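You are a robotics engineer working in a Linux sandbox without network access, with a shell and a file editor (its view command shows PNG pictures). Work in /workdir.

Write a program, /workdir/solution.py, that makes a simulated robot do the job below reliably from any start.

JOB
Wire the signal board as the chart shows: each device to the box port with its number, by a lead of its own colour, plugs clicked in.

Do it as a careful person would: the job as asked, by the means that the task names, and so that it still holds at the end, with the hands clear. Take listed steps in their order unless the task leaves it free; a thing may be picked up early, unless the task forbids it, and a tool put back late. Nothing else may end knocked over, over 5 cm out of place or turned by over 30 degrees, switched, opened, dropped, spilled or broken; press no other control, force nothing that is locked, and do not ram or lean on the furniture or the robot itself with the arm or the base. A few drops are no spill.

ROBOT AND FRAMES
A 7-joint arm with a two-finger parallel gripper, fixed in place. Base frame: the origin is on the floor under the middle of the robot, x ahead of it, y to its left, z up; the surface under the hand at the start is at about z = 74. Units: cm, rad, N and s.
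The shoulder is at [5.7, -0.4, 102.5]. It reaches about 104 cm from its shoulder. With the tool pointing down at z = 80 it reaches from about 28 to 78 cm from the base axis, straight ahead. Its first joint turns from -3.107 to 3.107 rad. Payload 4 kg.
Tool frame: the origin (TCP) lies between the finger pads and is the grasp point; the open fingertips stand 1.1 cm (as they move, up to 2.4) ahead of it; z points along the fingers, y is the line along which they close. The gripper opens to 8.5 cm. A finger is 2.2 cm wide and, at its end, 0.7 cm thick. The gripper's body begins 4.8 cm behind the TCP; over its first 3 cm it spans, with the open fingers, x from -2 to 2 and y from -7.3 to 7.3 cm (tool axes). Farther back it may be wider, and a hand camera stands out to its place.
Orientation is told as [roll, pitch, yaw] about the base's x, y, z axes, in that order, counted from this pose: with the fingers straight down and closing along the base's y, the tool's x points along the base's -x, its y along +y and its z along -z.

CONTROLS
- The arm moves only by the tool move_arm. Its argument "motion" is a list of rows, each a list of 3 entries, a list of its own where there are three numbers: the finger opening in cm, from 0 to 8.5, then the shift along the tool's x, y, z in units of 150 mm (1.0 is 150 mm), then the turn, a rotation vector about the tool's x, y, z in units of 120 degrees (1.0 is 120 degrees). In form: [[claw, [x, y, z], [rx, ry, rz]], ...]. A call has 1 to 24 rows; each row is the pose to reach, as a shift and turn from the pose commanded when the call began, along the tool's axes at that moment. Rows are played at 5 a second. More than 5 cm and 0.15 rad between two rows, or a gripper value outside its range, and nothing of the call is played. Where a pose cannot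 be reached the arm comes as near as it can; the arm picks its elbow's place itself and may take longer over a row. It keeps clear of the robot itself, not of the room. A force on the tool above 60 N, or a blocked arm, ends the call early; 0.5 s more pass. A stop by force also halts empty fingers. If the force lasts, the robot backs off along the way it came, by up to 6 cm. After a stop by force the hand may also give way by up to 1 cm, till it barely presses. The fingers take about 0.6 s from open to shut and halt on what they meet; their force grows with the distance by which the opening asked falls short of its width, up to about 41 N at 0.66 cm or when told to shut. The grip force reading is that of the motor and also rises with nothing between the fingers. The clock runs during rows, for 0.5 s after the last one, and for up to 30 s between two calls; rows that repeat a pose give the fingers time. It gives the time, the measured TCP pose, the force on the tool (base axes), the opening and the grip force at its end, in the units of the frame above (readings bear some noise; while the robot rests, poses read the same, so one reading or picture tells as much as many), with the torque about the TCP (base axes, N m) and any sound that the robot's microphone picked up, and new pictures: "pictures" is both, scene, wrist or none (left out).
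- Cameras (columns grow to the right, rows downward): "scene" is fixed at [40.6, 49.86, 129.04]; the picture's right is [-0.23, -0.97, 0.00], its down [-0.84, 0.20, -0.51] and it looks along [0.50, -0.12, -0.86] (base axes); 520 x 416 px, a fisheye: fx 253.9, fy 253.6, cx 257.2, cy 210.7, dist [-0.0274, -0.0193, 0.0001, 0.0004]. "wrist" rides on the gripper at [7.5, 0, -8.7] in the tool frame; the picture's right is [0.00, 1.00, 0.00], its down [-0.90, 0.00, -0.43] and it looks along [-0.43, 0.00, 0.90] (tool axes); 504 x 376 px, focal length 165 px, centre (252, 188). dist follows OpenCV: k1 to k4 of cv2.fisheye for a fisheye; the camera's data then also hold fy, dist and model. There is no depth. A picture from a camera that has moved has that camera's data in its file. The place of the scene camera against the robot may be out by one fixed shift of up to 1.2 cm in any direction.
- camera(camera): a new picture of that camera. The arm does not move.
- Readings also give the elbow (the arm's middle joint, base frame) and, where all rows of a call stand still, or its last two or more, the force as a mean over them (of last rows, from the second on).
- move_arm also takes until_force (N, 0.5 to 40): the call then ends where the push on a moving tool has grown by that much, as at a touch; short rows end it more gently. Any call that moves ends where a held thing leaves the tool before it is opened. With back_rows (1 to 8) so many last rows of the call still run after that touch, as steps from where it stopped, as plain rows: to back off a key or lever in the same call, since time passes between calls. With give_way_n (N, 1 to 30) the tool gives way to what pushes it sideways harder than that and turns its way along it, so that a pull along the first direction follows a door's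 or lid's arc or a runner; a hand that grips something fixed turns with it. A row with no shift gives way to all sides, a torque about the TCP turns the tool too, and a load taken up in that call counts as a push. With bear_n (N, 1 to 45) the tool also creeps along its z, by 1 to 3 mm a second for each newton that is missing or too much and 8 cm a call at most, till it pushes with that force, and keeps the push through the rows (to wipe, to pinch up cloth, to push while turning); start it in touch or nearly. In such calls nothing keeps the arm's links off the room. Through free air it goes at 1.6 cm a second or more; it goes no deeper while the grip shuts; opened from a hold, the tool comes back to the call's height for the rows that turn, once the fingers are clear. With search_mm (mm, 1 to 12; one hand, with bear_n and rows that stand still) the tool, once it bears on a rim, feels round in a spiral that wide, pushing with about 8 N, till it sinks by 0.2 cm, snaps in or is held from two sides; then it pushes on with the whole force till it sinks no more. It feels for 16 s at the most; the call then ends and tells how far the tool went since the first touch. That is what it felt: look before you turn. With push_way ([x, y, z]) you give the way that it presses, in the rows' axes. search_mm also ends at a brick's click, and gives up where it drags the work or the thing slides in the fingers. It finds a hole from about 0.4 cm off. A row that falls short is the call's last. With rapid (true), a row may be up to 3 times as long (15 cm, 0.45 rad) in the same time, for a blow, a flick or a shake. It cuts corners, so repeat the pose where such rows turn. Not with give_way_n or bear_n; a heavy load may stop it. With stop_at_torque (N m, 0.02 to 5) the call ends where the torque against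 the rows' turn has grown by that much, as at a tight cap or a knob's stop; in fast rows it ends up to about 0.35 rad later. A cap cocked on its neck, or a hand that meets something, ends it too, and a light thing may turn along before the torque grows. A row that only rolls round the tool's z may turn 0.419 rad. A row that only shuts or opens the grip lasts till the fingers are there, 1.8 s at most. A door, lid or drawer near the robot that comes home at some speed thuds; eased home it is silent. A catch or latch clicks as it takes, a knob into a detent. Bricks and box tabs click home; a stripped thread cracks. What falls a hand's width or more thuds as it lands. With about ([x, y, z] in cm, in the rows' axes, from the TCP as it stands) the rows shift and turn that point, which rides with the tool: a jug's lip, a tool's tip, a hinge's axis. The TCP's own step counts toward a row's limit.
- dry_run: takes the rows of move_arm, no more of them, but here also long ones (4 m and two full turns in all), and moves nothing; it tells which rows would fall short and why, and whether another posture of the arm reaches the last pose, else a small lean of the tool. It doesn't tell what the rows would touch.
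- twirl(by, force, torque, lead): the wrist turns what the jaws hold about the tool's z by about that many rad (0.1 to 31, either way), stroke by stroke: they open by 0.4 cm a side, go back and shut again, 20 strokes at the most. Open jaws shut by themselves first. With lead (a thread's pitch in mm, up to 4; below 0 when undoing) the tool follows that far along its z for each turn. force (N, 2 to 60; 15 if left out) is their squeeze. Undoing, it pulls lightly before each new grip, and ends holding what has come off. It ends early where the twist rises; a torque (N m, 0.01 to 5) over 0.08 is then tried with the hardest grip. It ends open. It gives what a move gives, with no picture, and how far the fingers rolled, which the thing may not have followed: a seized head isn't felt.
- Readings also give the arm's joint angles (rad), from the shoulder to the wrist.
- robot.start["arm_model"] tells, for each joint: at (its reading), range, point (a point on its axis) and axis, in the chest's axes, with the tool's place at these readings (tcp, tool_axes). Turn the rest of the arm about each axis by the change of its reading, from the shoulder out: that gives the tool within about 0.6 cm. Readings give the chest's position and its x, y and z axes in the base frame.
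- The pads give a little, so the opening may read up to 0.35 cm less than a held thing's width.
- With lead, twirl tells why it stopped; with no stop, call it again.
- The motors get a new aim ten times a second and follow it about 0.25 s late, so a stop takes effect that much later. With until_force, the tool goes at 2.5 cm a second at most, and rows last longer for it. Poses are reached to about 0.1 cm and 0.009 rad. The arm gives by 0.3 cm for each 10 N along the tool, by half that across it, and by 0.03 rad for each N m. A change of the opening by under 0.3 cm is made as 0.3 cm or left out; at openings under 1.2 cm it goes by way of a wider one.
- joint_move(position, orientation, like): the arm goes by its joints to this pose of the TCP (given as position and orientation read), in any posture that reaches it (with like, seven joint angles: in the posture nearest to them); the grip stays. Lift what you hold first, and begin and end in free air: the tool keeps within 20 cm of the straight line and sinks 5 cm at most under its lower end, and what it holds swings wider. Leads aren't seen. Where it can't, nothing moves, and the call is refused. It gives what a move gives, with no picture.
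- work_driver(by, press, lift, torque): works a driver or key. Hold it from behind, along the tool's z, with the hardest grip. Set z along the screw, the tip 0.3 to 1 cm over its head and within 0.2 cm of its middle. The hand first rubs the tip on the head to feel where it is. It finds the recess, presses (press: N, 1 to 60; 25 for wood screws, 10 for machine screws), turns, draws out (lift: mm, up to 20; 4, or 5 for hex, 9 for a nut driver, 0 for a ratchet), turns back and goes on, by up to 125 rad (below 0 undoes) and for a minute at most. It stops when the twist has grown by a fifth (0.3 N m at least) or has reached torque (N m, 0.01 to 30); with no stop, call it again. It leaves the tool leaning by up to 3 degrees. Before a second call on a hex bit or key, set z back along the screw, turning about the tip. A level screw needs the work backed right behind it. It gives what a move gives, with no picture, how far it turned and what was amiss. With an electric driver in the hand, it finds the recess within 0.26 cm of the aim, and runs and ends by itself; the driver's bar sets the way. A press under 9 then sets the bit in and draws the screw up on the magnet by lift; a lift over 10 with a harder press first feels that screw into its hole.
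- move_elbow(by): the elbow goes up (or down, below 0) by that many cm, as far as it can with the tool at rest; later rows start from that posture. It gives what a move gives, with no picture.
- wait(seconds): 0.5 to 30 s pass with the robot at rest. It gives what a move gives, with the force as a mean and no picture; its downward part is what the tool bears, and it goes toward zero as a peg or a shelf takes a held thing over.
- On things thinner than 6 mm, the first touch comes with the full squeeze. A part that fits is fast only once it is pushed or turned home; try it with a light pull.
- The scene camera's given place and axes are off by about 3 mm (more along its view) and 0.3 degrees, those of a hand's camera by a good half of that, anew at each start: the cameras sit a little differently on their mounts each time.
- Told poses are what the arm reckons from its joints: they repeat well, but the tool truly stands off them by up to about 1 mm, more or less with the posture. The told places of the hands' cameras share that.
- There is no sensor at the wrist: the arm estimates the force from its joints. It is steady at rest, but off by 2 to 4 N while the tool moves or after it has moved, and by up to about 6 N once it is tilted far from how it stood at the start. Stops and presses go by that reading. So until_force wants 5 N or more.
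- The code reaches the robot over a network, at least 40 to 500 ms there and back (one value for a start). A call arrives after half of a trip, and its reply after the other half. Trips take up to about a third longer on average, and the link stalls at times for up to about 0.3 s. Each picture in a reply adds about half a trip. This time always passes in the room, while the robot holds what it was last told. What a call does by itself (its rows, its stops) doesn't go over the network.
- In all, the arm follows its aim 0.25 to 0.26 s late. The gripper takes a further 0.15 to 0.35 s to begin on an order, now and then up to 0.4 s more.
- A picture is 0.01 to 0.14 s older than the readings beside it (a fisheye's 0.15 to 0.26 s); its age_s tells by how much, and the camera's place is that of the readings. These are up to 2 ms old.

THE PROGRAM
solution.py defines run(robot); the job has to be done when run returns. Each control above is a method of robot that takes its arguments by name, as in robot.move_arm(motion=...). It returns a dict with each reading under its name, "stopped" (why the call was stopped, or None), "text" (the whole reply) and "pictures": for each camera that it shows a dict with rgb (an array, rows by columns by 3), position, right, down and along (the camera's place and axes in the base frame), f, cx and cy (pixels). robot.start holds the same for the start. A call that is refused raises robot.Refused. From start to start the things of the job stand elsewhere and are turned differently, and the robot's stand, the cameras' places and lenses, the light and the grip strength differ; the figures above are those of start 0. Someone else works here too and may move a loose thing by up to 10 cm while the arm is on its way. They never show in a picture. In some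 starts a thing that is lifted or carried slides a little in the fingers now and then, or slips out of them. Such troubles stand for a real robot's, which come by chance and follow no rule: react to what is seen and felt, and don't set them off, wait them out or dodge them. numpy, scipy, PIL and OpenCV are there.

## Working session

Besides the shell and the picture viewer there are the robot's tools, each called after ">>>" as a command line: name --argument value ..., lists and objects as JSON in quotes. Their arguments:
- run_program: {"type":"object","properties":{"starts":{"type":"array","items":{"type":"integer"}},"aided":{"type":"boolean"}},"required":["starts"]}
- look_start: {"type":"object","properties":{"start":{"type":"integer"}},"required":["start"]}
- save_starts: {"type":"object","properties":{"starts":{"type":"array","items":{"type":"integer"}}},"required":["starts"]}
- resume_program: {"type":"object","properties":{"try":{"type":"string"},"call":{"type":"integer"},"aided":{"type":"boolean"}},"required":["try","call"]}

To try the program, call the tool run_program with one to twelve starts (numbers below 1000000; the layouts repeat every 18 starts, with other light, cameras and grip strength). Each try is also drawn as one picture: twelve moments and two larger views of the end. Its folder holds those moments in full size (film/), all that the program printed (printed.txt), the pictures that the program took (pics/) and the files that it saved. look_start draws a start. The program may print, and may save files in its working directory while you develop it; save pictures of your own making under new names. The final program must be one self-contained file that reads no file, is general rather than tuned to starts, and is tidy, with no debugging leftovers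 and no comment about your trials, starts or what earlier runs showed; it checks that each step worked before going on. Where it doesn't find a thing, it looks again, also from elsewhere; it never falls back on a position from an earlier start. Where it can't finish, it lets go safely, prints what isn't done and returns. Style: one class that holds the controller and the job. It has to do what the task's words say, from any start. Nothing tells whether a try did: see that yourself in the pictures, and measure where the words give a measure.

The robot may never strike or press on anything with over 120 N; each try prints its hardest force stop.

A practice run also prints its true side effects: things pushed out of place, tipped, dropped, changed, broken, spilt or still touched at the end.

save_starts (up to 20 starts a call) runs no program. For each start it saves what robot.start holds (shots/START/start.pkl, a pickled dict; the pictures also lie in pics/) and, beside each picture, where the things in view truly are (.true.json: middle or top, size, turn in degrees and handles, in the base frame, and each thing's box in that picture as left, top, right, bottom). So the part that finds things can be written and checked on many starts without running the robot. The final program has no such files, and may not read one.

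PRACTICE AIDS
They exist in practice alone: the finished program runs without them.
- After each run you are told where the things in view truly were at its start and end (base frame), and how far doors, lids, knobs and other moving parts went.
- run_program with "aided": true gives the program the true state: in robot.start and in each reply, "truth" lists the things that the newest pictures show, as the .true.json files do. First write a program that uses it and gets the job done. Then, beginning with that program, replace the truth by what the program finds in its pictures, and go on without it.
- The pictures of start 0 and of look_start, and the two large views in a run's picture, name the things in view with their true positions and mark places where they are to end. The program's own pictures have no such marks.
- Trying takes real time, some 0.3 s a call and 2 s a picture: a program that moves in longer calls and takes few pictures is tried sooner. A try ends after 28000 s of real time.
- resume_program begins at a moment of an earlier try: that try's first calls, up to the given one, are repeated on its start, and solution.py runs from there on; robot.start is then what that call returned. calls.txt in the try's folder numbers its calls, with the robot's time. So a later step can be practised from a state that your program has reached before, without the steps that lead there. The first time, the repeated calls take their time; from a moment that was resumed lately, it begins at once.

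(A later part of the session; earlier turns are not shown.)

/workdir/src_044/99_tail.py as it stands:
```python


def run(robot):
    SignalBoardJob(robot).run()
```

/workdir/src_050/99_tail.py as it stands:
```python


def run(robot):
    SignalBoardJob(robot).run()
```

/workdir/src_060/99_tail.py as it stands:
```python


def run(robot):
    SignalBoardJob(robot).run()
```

View /workdir/v/s.png

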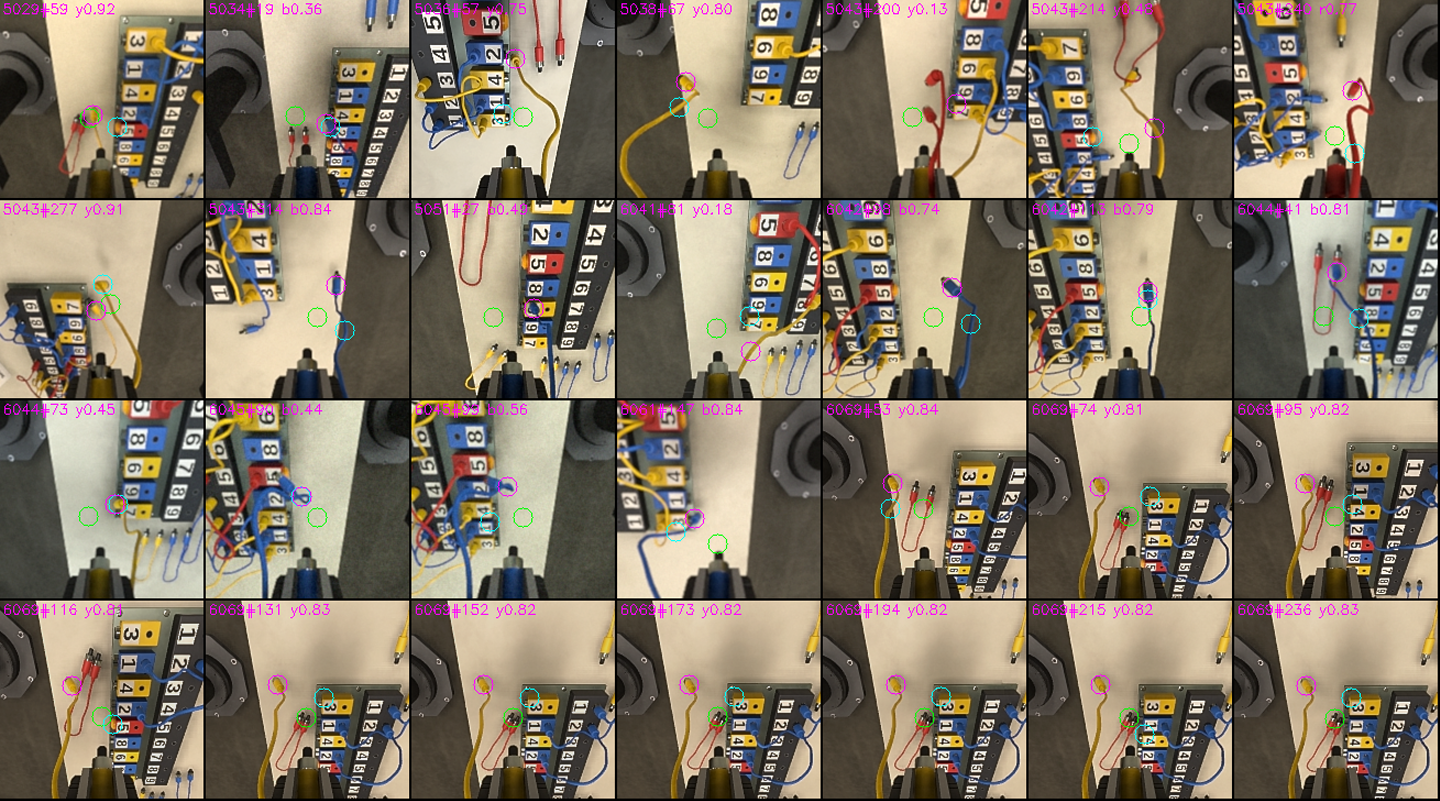

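```bash
cd /workdir; wc -l src/*; cat build.sh; cat src/00_head* src/10_kin* src/20_motion*
```

```text
   196 src/00_head.py
   182 src/10_kin.py
   180 src/20_motion.py
    59 src/30_pictures.py
   170 src/40_board.py
   200 src/50_plugs.py
   326 src/60_grasp.py
   309 src/70_insert.py
   334 src/80_job.py
     4 src/99_tail.py
  1960 total
#!/bin/bash
# build.sh            -> final solution.py ; build.sh dev_file -> dev solution.py
cd /workdir
cat $(ls src/*.py | grep -v 99_) > core.py
if [ -z "$1" ]; then
python3 - <<'P'
import re
s = open('core.py').read() + open('src/99_tail.py').read()
s = s.replace('    def trace(self, *words):\n        pass\n\n', '')
s = re.sub(r'^ *self\.trace\(.*\n', '', s, flags=re.M)
assert 'trace' not in s
open('solution.py', 'w').write(s)
P
else cat core.py dev_common.py "$1" > solution.py; fi
python3 -m py_compile solution.py
"""Wires the signal board: each device to the box port with its number.

Lengths are in cm, angles in rad, forces in N.  The board's frame has its origin
in the socket of the middle device, u towards the box, v to the left and w up.
"""
from types import SimpleNamespace as Record

import cv2
import numpy as np
from scipy.ndimage import map_coordinates
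from scipy.optimize import least_squares, linear_sum_assignment
from scipy.spatial.transform import Rotation

UP = np.array([0.0, 0.0, 1.0])
DOWN_AXES = np.diag([1.0, -1.0, -1.0])      # fingers down, camera on the far side
TOLD_AXES = np.diag([-1.0, 1.0, -1.0])      # the pose that orientations are told from

# The board, in its own frame.
SLOTS = 9
PITCH = 4.2
BOARD_HEIGHT = 4.0
PORT_U = 9.1
PORT_LABEL_U = 5.9
DEVICE_LABEL_U = -2.8
LABEL_SIZE = 2.7
DEVICE_SPAN = (-4.35, 1.6, 1.6)             # from u, to u, half width
BOX_SPAN = (4.25, 10.85, 19.0)
PLATE_SPAN = (-5.9, 11.2, 20.3)

# The chart, which leans back on its stand.
CHART_SIZE = (42.0, 29.7)
CHART_LEAN = np.radians(30)
CHART_TILES = (3.85, 9.5, 19.6)             # from, to along its slope, half width

# A plug along its axis, from the middle of its coloured barrel.
PLUG_RADIUS = 0.8
TIP = 3.1
PIN_LENGTH = 1.0
TAIL = -2.25
BARREL = ((-1.15, 0.8), (1.15, 0.8))        # both rims of each part: place, radius
BOOT = ((TAIL, 0.3), (-1.15, 0.55))
NUT = ((1.15, 0.78), (2.1, 0.78))
PIN = ((2.1, 0.41), (TIP, 0.41))
CABLE = ((-4.0, 0.27), (TAIL, 0.27))
CABLE_PINCHED = 0.38                        # the opening that is read with a cable in the grip
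HANGING_LENGTH = 24.0                       # from the hand down to the other plug of a lifted lead
COLOURS = ("yellow", "blue", "red")

# The hand, in the tool frame.
FINGER_END = 2.4
FINGER_HALF_WIDTH = 1.1
BITE = 0.62                                 # how far the fingers reach below a lying plug's axis
GRIP_PLACE = -0.1                           # where along the plug the pads pinch it
USUAL_HOLD = Record(centre=np.array([-0.4, 0.0, 1.85]), way=np.array([np.sin(0.7), 0.0, np.cos(0.7)]))
PADS = 32
# Ways to pinch a plug: the lean of the fingers against it, whether the camera is over its tail, and a cost.
STEEP = ((50, 0, 0.0), (54, 0, 0.1), (46, 0, 0.3), (42, 0, 0.6), (58, 0, 0.3), (62, 0, 0.6))
SHALLOW = ((-24, 1, 0.0), (-30, 1, 0.4), (-37, 1, 1.0), (50, 0, 2.0), (44, 0, 2.0), (38, 0, 2.2))
ROUGH = tuple((lean, flip, abs(lean) / 115) for lean in (0, -25, 25, 45, 55) for flip in (0, 1))
# Pushes on a plug: the radius of the circle that rocks it, and the force.
PUSHES = ((0, 9), (0, 17), (0, 19), (0.22, 19), (0, 19), (0.32, 20), (0, 20), (0.42, 22), (0, 24), (0.3, 26))
# Rounds of feeling for a socket: from where cables are first swept aside, the number of spots, and the force.
PROBES = ((None, 11, 6), (None, 21, 11), ((2.6, 0, 0), 9, 6), ((0, -2.6, 0), 9, 11), ((-2.6, 0, 0), 21, 6))
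READY = 2.9                                 # opening that fits between the plugs of a pair


class Trouble(Exception):
    """A step did not work out; the message says which."""


def unit(v):
    v = np.asarray(v, float)
    return v / np.maximum(np.linalg.norm(v, axis=-1, keepdims=True), 1e-9)


def length(v):
    return np.linalg.norm(v, axis=-1)


def wrap(angle):
    return (angle + np.pi) % (2 * np.pi) - np.pi


def level(heading):
    """The level unit vector with this heading."""
    return np.stack([np.cos(heading), np.sin(heading), np.zeros_like(heading)], -1)


def heading_of(v):
    return np.arctan2(v[..., 1], v[..., 0])


def grid(*choices):
    """All combinations of the choices, one array for each."""
    return [a.ravel() for a in np.meshgrid(*choices, indexing="ij")]


def ramp(x, low, high):
    return np.clip((x - low) / (high - low), 0.0, 1.0)


def turn(vector):
    return Rotation.from_rotvec(vector).as_matrix()


def turn_between(start, end):
    """The rotation vector, in base axes, that takes one set of axes to another."""
    return Rotation.from_matrix(end @ np.swapaxes(start, -1, -2)).as_rotvec()


def attitude(angles):
    """Tool axes from [heading of the camera's side, lean of the fingers towards it, roll]."""
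    angles = np.asarray(angles, float) * [1, -1, 1]
    flat = Rotation.from_euler("ZYX", angles.reshape(-1, 3)).as_matrix() @ DOWN_AXES
    return flat.reshape(angles.shape[:-1] + (3, 3))


def angles_of(axes):
    return Rotation.from_matrix(axes @ DOWN_AXES).as_euler("ZYX") * [1, -1, 1]


def axes_from(z, x):
    """Tool axes with this z, and x as near to the given one as it can be."""
    z = unit(z)
    x = unit(x - z * np.dot(x, z))
    return np.column_stack([x, np.cross(z, x), z])


def segment_distance(points, a, b):
    share = np.clip((points - a) @ (b - a) / max(np.dot(b - a, b - a), 1e-9), 0, 1)
    return length(points - a - share[..., None] * (b - a))


def box_distance(points, low, high):
    out = np.maximum(np.asarray(low) - points, points - np.asarray(high))
    return length(np.maximum(out, 0)) + np.minimum(out.max(-1), 0)


def sample(image, pixels):
    """Interpolated values of an image at an array of (column, row) positions."""
    flat = np.asarray(pixels, np.float32).reshape(-1, 2)
    count = len(flat)
    flat = np.concatenate([flat, np.zeros((1024 - count % 1024, 2), np.float32)]).reshape(-1, 1024, 2)
    values = cv2.remap(image, flat, None, cv2.INTER_LINEAR, borderMode=cv2.BORDER_CONSTANT)
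    return values.reshape((-1,) + image.shape[2:])[:count].reshape(pixels.shape[:-1] + image.shape[2:])


def correlate(image, pattern, floor):
    """Normalised correlation that stays near zero where the image varies by less than the floor."""
    pattern = (pattern - pattern.mean()) / (pattern.std() * pattern.size)
    window = np.full(pattern.shape, 1 / pattern.size, np.float32)
    mean, square = (cv2.matchTemplate(i, window, cv2.TM_CCORR) for i in (image, image * image))
    spread = np.sqrt(np.maximum(square - mean * mean, 0) + floor ** 2)
    return cv2.matchTemplate(image, pattern.astype(np.float32), cv2.TM_CCORR) / spread


def peak(score):
    """Row and column of the highest value, to a fraction (None at the border), and that value."""
    row, column = np.unravel_index(np.argmax(score), score.shape)
    top = score[row, column]
    if not (0 < row < score.shape[0] - 1 and 0 < column < score.shape[1] - 1):
        return None, top
    before = np.array([score[row - 1, column], score[row, column - 1]])
    after = np.array([score[row + 1, column], score[row, column + 1]])
    return np.array([row, column]) + (after - before) / (2 * (2 * top - before - after) + 1e-9), top


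class SignalBoardJob:
    """The arm's controller and the wiring job."""

    def __init__(self, robot):
        self.robot = robot
        self.board = None
        self.chart = None
        self.table = 74.0
        self.edge = -np.inf
        self.white = np.ones(3, np.float32)
        self.wires = []
        self.sweep = 1
        self.seated = set()
        self.loose = []
        self.stale = []
        self.misses = []
        self.bad_bearings = []
        self.strained = {}
        self.held = None
        self.ground = self.clutter = None
        self.thicket = Record(sockets=set(), depth=None)
        self.clicked = self.popped = False
        self.idle = 0.0
        self.note(robot.start)
        self.aim = (self.position, self.axes)
        self.opening = min(8.5, robot.start["grip_width"])
        self.read_arm_model(robot.start)
        self.read_camera_mount(robot.start["pictures"]["wrist"])

    # ------------------------------------------------------------ kinematics

    def read_arm_model(self, start):
        model = start["arm_model"]
        chest, origin = np.array(start["chest axes"]).T, np.array(start["chest position"])
        axis = unit(model["axis"]) @ chest.T
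        cross = np.array([np.cross(np.eye(3), a) for a in axis])
        low, high = np.array(model["range"]).T
        self.arm = Record(
            zero=np.array(model["at"]), low=low, high=high, axis=axis,
            cross=cross, cross2=cross @ cross,
            point=np.array(model["point"]) @ chest.T + origin,
            tcp=chest @ model["tcp"] + origin, axes=chest @ np.array(model["tool_axes"]).T)

    def forward(self, joints):
        """TCP, tool axes, joint points and joint axes for each row of joint angles."""
        arm, count = self.arm, len(joints)
        change = joints - arm.zero
        steps = (np.eye(3) + np.sin(change)[..., None, None] * arm.cross
                 + (1 - np.cos(change))[..., None, None] * arm.cross2)
        rotation, shift = np.tile(np.eye(3), (count, 1, 1)), np.zeros((count, 3))
        points, axes = np.zeros((count, 7, 3)), np.zeros((count, 7, 3))
        for i in range(7):
            points[:, i] = rotation @ arm.point[i] + shift
            axes[:, i] = rotation @ arm.axis[i]
            rotation = rotation @ steps[:, i]
            shift = points[:, i] - rotation @ arm.point[i]
        return rotation @ arm.tcp + shift, rotation @ arm.axes, points, axes

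    def approach_joints(self, joints, positions, axes, rounds, margin=0.02, relax=0.0):
        """Least-motion steps towards the poses, as the arm makes them; gives joints and misses."""
        low, high = self.arm.low + margin, self.arm.high - margin
        for done in range(rounds + 1):
            tcp, tool, points, joint_axes = self.forward(joints)
            error = np.hstack([(positions - tcp) / 30, turn_between(tool, axes)])
            miss = length(error)
            if done == rounds:
                return joints, miss
            error *= np.minimum(1, 0.4 / np.maximum(miss, 1e-9))[:, None]
            swing = np.cross(joint_axes, tcp[:, None] - points) / 30
            jacobian = np.concatenate([swing, joint_axes], 2).transpose(0, 2, 1)
            wish = np.zeros_like(joints)
            if done < rounds - 4:
                wish[:, 2] = -relax * joints[:, 2]
            free = np.ones_like(joints)
            for _ in range(2):
                usable = jacobian * free[:, None]
                rest = error - (usable @ wish[..., None])[..., 0]
                gram = usable @ usable.transpose(0, 2, 1) + 1e-3 * np.eye(6)
                step = wish * free + (usable.transpose(0, 2, 1) @ np.linalg.solve(gram, rest[..., None]))[..., 0]
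                blocked = ((joints + step < low) | (joints + step > high)) & (free > 0)
                if not blocked.any():
                    break
                free[blocked] = 0
            joints = np.clip(joints + step, low, high)

    def postures(self, positions, axes):
        """Elbow-up joint angles for each pose, and how awkward they are (inf: out of reach)."""
        away = positions - self.arm.point[0]
        azimuth = np.arctan2(away[:, 1], away[:, 0])
        seeds = np.tile([0.0, 0.7, 0.0, 1.3, 0.0, 1.1, 0.0], (len(positions), 1))
        seeds[:, 0] = azimuth
        seeds[:, 6] = np.clip(wrap(angles_of(axes)[:, 0] - azimuth), -2.6, 2.6)
        joints, miss = self.approach_joints(seeds, positions, axes, 26, margin=0.06, relax=0.3)
        return joints, np.where(miss < 0.003, self.awkwardness(joints), np.inf)

    def awkwardness(self, joints):
        """Grows near joint limits, with a straight wrist or elbow, and with the elbow aside."""
        room = np.minimum(joints - self.arm.low, self.arm.high - joints)
        return (ramp(room, 0.4, 0.0).sum(-1) + 2 * ramp(np.abs(joints[..., 5]), 0.45, 0.1)
                + 1.5 * ramp(joints[..., 3], 0.55, 0.15) + 0.5 * joints[..., 2] ** 2)

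    @staticmethod
    def is_flipped(joints):
        """Whether the shoulder or the wrist is turned over and bent the other way."""
        return (np.abs(joints[..., 2]) > 1.7) | (joints[..., 5] < 0) & (np.abs(joints[..., 4]) > np.pi / 2)

    def follow(self, joints, positions, axes):
        """Joint angles along paths (path, step, ...) and whether the arm can keep to each."""
        joints = np.array(np.broadcast_to(joints, (len(positions), 7)))
        track, sound = [], np.ones(len(positions), bool)
        for step in range(positions.shape[1]):
            after, miss = self.approach_joints(joints, positions[:, step], axes[:, step], 3)
            sound &= (miss < 0.006) & (np.abs(after - joints).max(1) < 0.9)
            track.append(after)
            joints = after
        return np.stack(track, 1), sound

    # ------------------------------------------------------------- clearance

    @staticmethod
    def hand_balls(opening):
        """Balls (x, y, z, radius) that fill the hand; the first PADS of them are the finger pads."""
        half, pads, rest = opening / 2, [], []
        end = FINGER_END - 1.3 * (opening / 8.5) ** 3
        for side in (-1, 1):
            for x in (-0.8, 0.0, 0.8):
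                for z, radius in ((0.33, 0.35), (1.1, 0.42), (2.0, 0.46), (3.0, 0.5)):
                    pads.append((x * (1.1 - radius) / 0.8, side * (half + radius), end - z, radius))
            pads += [(x, side * (half + y), end, 0) for x in (-FINGER_HALF_WIDTH, FINGER_HALF_WIDTH) for y in (0, 0.6)]
            knuckle = 5.3 + 0.17 * half
            for x in (-0.6, 0.6):
                rest.append((x, side * (half + 0.7), end - 4.5, 0.8))
                for share in (0.0, 0.33, 0.67, 1.0):
                    y = half + 2.3 + share * (knuckle - half - 2.3)
                    rest.append((x, side * y, end - 5.1 - 4.4 * share, 0.85))
            rest += [(x, side * (0.5 * half + 0.8), z, 0.8) for x in (-1.1, 1.1) for z in (-4.0, -5.8)]
            rest += [(0, side * 2.4, -8.8, 2.1), (0, side * 0.8, -7.0, 2.0)]
            rest += [(-4.6, side * 0.8, z, 1.35) for z in (-10.1, -12.0)]
            rest += [(6.9, side * y, -16.0, 1.8) for y in (1.0, 3.0)]
        rest += [(0, 0, z, 3.9) for z in (-13.0, -16.5, -20.0, -24.0)]
        rest += [(1.6, 0, -1.5, 1.3), (0, 0, -30.0, 5.2), (8.7, 0, -10.5, 1.95), (5.5, 0, -12.2, 1.0)]
        return np.array(pads + rest)

    def hand_at(self, positions, axes, opening, with_plug=True):
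        balls = self.hand_balls(opening)
        if self.held is not None and with_plug:
            balls = np.vstack([balls] + [[*(self.held.centre + s * self.held.way), 0.5] for s in (1.5, TIP - 0.5)])
        return positions[..., None, :] + balls[:, :3] @ np.swapaxes(axes, -1, -2), balls[:, 3]

    def to_board(self, points):
        return (points - self.board.origin) @ self.board.axes

    def from_board(self, points):
        return self.board.origin + np.asarray(points, float) @ self.board.axes.T

    def fixture_gap(self, points):
        """Distance to the board, the plugs in it, the chart and the benches next door."""
        if self.board is None:
            return points[..., 2] - self.table - 10
        local = self.to_board(points)
        gap = np.maximum(64 - np.abs(local[..., 1]), local[..., 2] - 12)
        row = (DEVICE_SPAN[0], DEVICE_SPAN[1], PITCH * (SLOTS - 1) / 2 + DEVICE_SPAN[2])
        fittings = (DEVICE_SPAN[0] - 1.4, DEVICE_SPAN[0], row[2])
        for (near, far, half), top in ((row, 0), (BOX_SPAN, 0), (fittings, -0.7), (PLATE_SPAN, -3.4)):
            gap = np.minimum(gap, box_distance(local, (near, -half, -9), (far, half, top)))
        for socket in self.seated:
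            u, v, _ = self.socket_local(socket)
            aside = np.hypot(local[..., 0] - u, local[..., 1] - v)
            for top, radius in ((2.6, PLUG_RADIUS), (3.9, 0.4)):
                gap = np.minimum(gap, np.hypot(aside, np.maximum(local[..., 2] - top, 0)) - radius)
        if self.chart is not None:
            on_chart = (points - self.chart.origin) @ self.chart.axes
            gap = np.minimum(gap, box_distance(on_chart, self.chart.low, self.chart.high))
        return gap

    def arm_gap(self, joints):
        """Least distance of the forearm from the table and the fixtures."""
        points = self.forward(joints.reshape(-1, 7))[2]
        shares = np.linspace(0, 1, 4)[:, None]
        forearm = points[:, None, 3] * (1 - shares) + points[:, None, 5] * shares
        gap = np.minimum(self.fixture_gap(forearm), forearm[..., 2] - self.table - 4)
        return (gap.min(1) - 5.5).reshape(joints.shape[:-1])

    def tangle(self, points, radii):
        """How deep balls reach into the space that the plugged leads take up."""
        if not self.seated:
            return np.zeros(points.shape[:-1])
        corner = np.array([-12.0, -38.0, -5.0])
        if self.thicket.sockets != self.seated:
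            cells = corner + np.moveaxis(np.indices((39, 77, 31)), 0, -1)
            depth = np.full(cells.shape[:-1], -9.0)
            for centre, reach in self.arches():
                depth = np.maximum(depth, reach - length(cells - centre))
            self.thicket = Record(sockets=set(self.seated), depth=depth)
        cells = np.moveaxis(self.to_board(points) - corner, -1, 0)
        return np.maximum(radii + map_coordinates(self.thicket.depth, cells, order=1, cval=-9.0), 0)

    def arches(self):
        """Balls, in the board's frame, along the courses that plugged leads take: upright or fallen towards the finished side."""
        for wire in self.wires:
            ends = [self.socket_local(socket) for socket in (wire.device, wire.port) if socket in self.seated]
            for end in ends:
                yield end + 5.5 * UP, 1.5
            if len(ends) == 2:
                span = ends[1] - ends[0]
                aside = unit(self.sweep * unit(np.cross(UP, span)) + [0.35, 0, 0])
                for lean, angle in zip(*grid([0.1, 0.8, 1.5], np.linspace(0.15, np.pi - 0.15, 11))):
                    rise = np.sin(angle)
                    foot = ends[0] + span * (1 - np.cos(angle)) / 2 + (3.5 + 2.5 * np.sqrt(rise)) * UP
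                    yield foot + 9.5 * rise ** 2 * (np.cos(lean) * UP + np.sin(lean) * aside), 0.6 + 1.8 * rise ** 2

    # ---------------------------------------------------------------- motion

    def note(self, reply):
        self.reply = reply
        self.clicked |= "snap" in str(reply.get("heard"))
        self.popped |= "pop" in str(reply.get("heard"))
        self.position = np.array(reply["position"], float)
        self.axes = Rotation.from_euler("xyz", reply["orientation"]).as_matrix() @ TOLD_AXES
        self.joints = np.array(reply["joint angles"], float)

    def play(self, poses, opening=None, **options):
        """Plays poses as rows; False where the arm was stopped or fell short."""
        if opening is not None:
            self.opening = opening
        for first in range(0, len(poses), 24):
            position, axes = self.aim
            chunk = poses[first:first + 24]
            rows = [[float(self.opening), (axes.T @ (p - position) / 15).tolist(),
                     (axes.T @ turn_between(axes, a) / np.radians(120)).tolist()] for p, a in chunk]
            try:
                self.note(self.robot.move_arm(motion=rows, **options))
            except self.robot.Refused as refusal:
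                raise Trouble("a move was refused: %s" % refusal) from None
            if self.reply["stopped"] or "out of reach" in self.reply["text"]:
                self.aim = (self.position, self.axes)
                return False
            self.aim = chunk[-1]
        return True

    def line(self, position, axes=None, step=3.0, start=None):
        """Poses along a straight line from the commanded pose."""
        from_position, from_axes = self.aim if start is None else start
        vector = np.zeros(3) if axes is None else turn_between(from_axes, axes)
        count = int(max(1, np.ceil(length(position - from_position) / step), np.ceil(length(vector) / 0.13)))
        return [(from_position + (position - from_position) * k / count, turn(vector * k / count) @ from_axes)
                for k in range(1, count + 1)]

    def glide(self, position, axes=None, step=3.0, rest=0, **options):
        poses = self.line(position, axes, step)
        return self.play(poses + poses[-1:] * rest, **options)

    def grip(self, opening):
        self.play([self.aim] * 3, opening=opening)
        return self.reply["grip_width"]

    def station(self, position, axes):
        """A pose as [x, y, z, heading, lean, roll], its heading unwound as the last joint needs it."""
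        angles = angles_of(axes)
        away = position - self.arm.point[0]
        azimuth = np.arctan2(away[1], away[0])
        angles[0] = azimuth + wrap(angles[0] - azimuth)
        return np.concatenate([position, angles])

    def here(self):
        station = self.station(*self.aim)
        azimuth = np.arctan2(station[1] - self.arm.point[0, 1], station[0] - self.arm.point[0, 0])
        station[3] += 2 * np.pi * np.round((azimuth + self.joints[6] - station[3]) / (2 * np.pi))
        return station

    @staticmethod
    def spread(stations, count=None, step=4.5):
        """Evenly timed stations along a chain of them, at the speed that rows allow."""
        stations = np.array(stations)
        legs = np.diff(stations, axis=0)
        rows = np.maximum(length(legs[:, :3]) / step, (length(legs[:, 3:5]) + np.abs(legs[:, 5])) / 0.14) + 1e-6
        if count is None:
            rows = np.ceil(rows - 1e-3) + 1e-6
            count = max(1, int(rows.sum()))
        clock = np.concatenate([[0], np.cumsum(rows)])
        times = np.linspace(0, clock[-1], count + 1)[1:]
        return np.column_stack([np.interp(times, clock, column) for column in stations.T]), clock[-1]

    def rate_routes(self, chains, joints, count=28):
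        """Cost of each chain of stations (inf: not possible) and the joint angles at its end."""
        spread = [self.spread(chain, count) for chain in chains]
        stations = np.array([s for s, _ in spread])
        axes = attitude(stations[..., 3:])
        track, sound = self.follow(joints, stations[..., :3], axes)
        cost = np.full(len(chains), np.inf)
        if sound.any():
            points, radii = self.hand_at(stations[sound, :, :3], axes[sound], min(self.opening, READY))
            gap = (np.minimum(self.fixture_gap(points), points[..., 2] - self.table - 0.5) - radii).min(2)
            allowed = np.minimum(1.5, np.minimum(gap[:, :1], gap[:, -1:]) - 0.3)
            clear = (gap > np.maximum(allowed, 0)).all(1) & (self.arm_gap(track[sound]) > 1).all(1)
            rows = np.array([r for _, r in spread])[sound]
            brush = self.tangle(points, radii).max(2).mean(1) * rows
            awkward = self.awkwardness(track[sound])
            flips = 60 * self.is_flipped(track[sound, -1]) + 12 * ramp(np.abs(track[sound, :, 5]).min(1), 0.3, 0.1)
            cost[sound] = np.where(clear, rows + 8 * brush + 4 * awkward.max(1) + 6 * awkward[:, -1] + flips, np.inf)
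        return cost, track[:, -1]

    def raised(self, station, height, pull, upright):
        """The station at that height, drawn towards the robot and stood more upright."""
        out = station.copy()
        out[2] = max(station[2], self.table + height)
        out[:2] -= pull * unit(station[:2] - self.arm.point[0, :2])
        out[4:] *= 1 - upright
        return out

    def eased(self, station, amount):
        """The station with the hand's body leaning towards the robot, the more the farther off it is."""
        away = station[:2] - self.arm.point[0, :2]
        angle = heading_of(away) - station[3]
        return station + amount * ramp(length(away), 45, 62) * np.array([0, 0, 0, 0, np.cos(angle), np.sin(angle)])

    def routes(self, start, goal):
        """Chains of stations that lead from start to goal, directly or over the top."""
        chains = [[start, goal]]
        for height in (12, 20, 28):
            for pull in (0, 10, 20):
                for upright in (0, 1):
                    ends = [self.raised(s, height, pull * ramp(length(s[:2]), 40, 60), upright) for s in (start, goal)]
                    chains.append([start, ends[0], ends[1], goal])
                    chains.append([start, (ends[0] + ends[1]) / 2, goal])
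        return chains

    def play_stations(self, chain, rest=0, step=3.5):
        """Plays a chain of stations; with a plug in hand, smoothed so that its lead does not swing."""
        if self.held is None:
            parts = [self.spread(chain)[0]]
        else:
            stations = np.vstack([chain[0], self.spread(chain, step=step)[0]])
            cuts = np.linspace(0, len(stations) - 1, int(np.ceil((len(stations) - 1) / 19)) + 1).astype(int)
            parts = [sum(stations[np.clip(np.arange(a + 1, b + 5) - lag, a, b)] for lag in range(5)) / 5
                     for a, b in zip(cuts, cuts[1:])]
        parts[-1] = np.vstack([parts[-1]] + [parts[-1][-1:]] * rest)
        return all(self.play(list(zip(part[:, :3], attitude(part[:, 3:])))) for part in parts)

    def swing(self, position, axes, joints):
        """A joint move in free air to a pose in the given posture."""
        orientation = Rotation.from_matrix(axes @ TOLD_AXES).as_euler("xyz")
        try:
            self.note(self.robot.joint_move(position=position.tolist(), orientation=orientation.tolist(),
                                            like=joints.tolist()))
        except self.robot.Refused:
            return False
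        self.aim = (self.position, self.axes)
        return not self.reply["stopped"]

    def raise_elbow(self):
        try:
            self.note(self.robot.move_elbow(by=30))
        except self.robot.Refused:
            return
        self.aim = (self.position, self.axes)

    def take_route(self, plan, rest=1, step=3.5):
        """Plays the best of the chains that plan(here) offers; False if none is possible."""
        if self.held is None and self.is_flipped(self.joints):
            self.take_ready_posture()
        for attempt in range(2):
            chains, extra = plan(self.here())
            cost, ends = self.rate_routes(chains, self.joints)
            best = int(np.argmin(cost + extra))
            drifted = attempt == 0 and abs(self.joints[2]) > 0.5 and abs(ends[best, 2]) > 0.8
            if np.isfinite(cost[best]) and not drifted:
                if self.play_stations(chains[best], rest, step):
                    self.aim = (self.position, self.axes)
                    return True
                if self.reply["stopped"]:
                    raise Trouble("the hand was stopped on its way: " + self.reply["stopped"])
            self.raise_elbow()
        return False

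    def travel(self, position, axes, rest=1):
        """Moves the hand through free air to a pose; False if there is no way."""
        return self.take_route(lambda here: (self.routes(here, self.station(position, axes)), 0), rest)

    def take_ready_posture(self):
        """Brings the arm, from any posture, to the elbow-up one with the camera on the far side."""
        if self.position[2] < self.table + 28:
            self.glide(self.raised(self.here(), 30, 12 * ramp(length(self.position[:2]), 55, 80), 0)[:3])
        for position in (np.array([42.0, 0.5 * self.position[1], self.table + 32]), self.position + 4 * UP):
            for heading in (0.0, np.sign(self.joints[6]) * 1.5):
                axes = attitude([heading, 0.2, 0])
                joints, awkward = self.postures(position[None], axes[None])
                if np.isfinite(awkward[0]) and self.swing(position, axes, joints[0]):
                    return
        self.raise_elbow()
```

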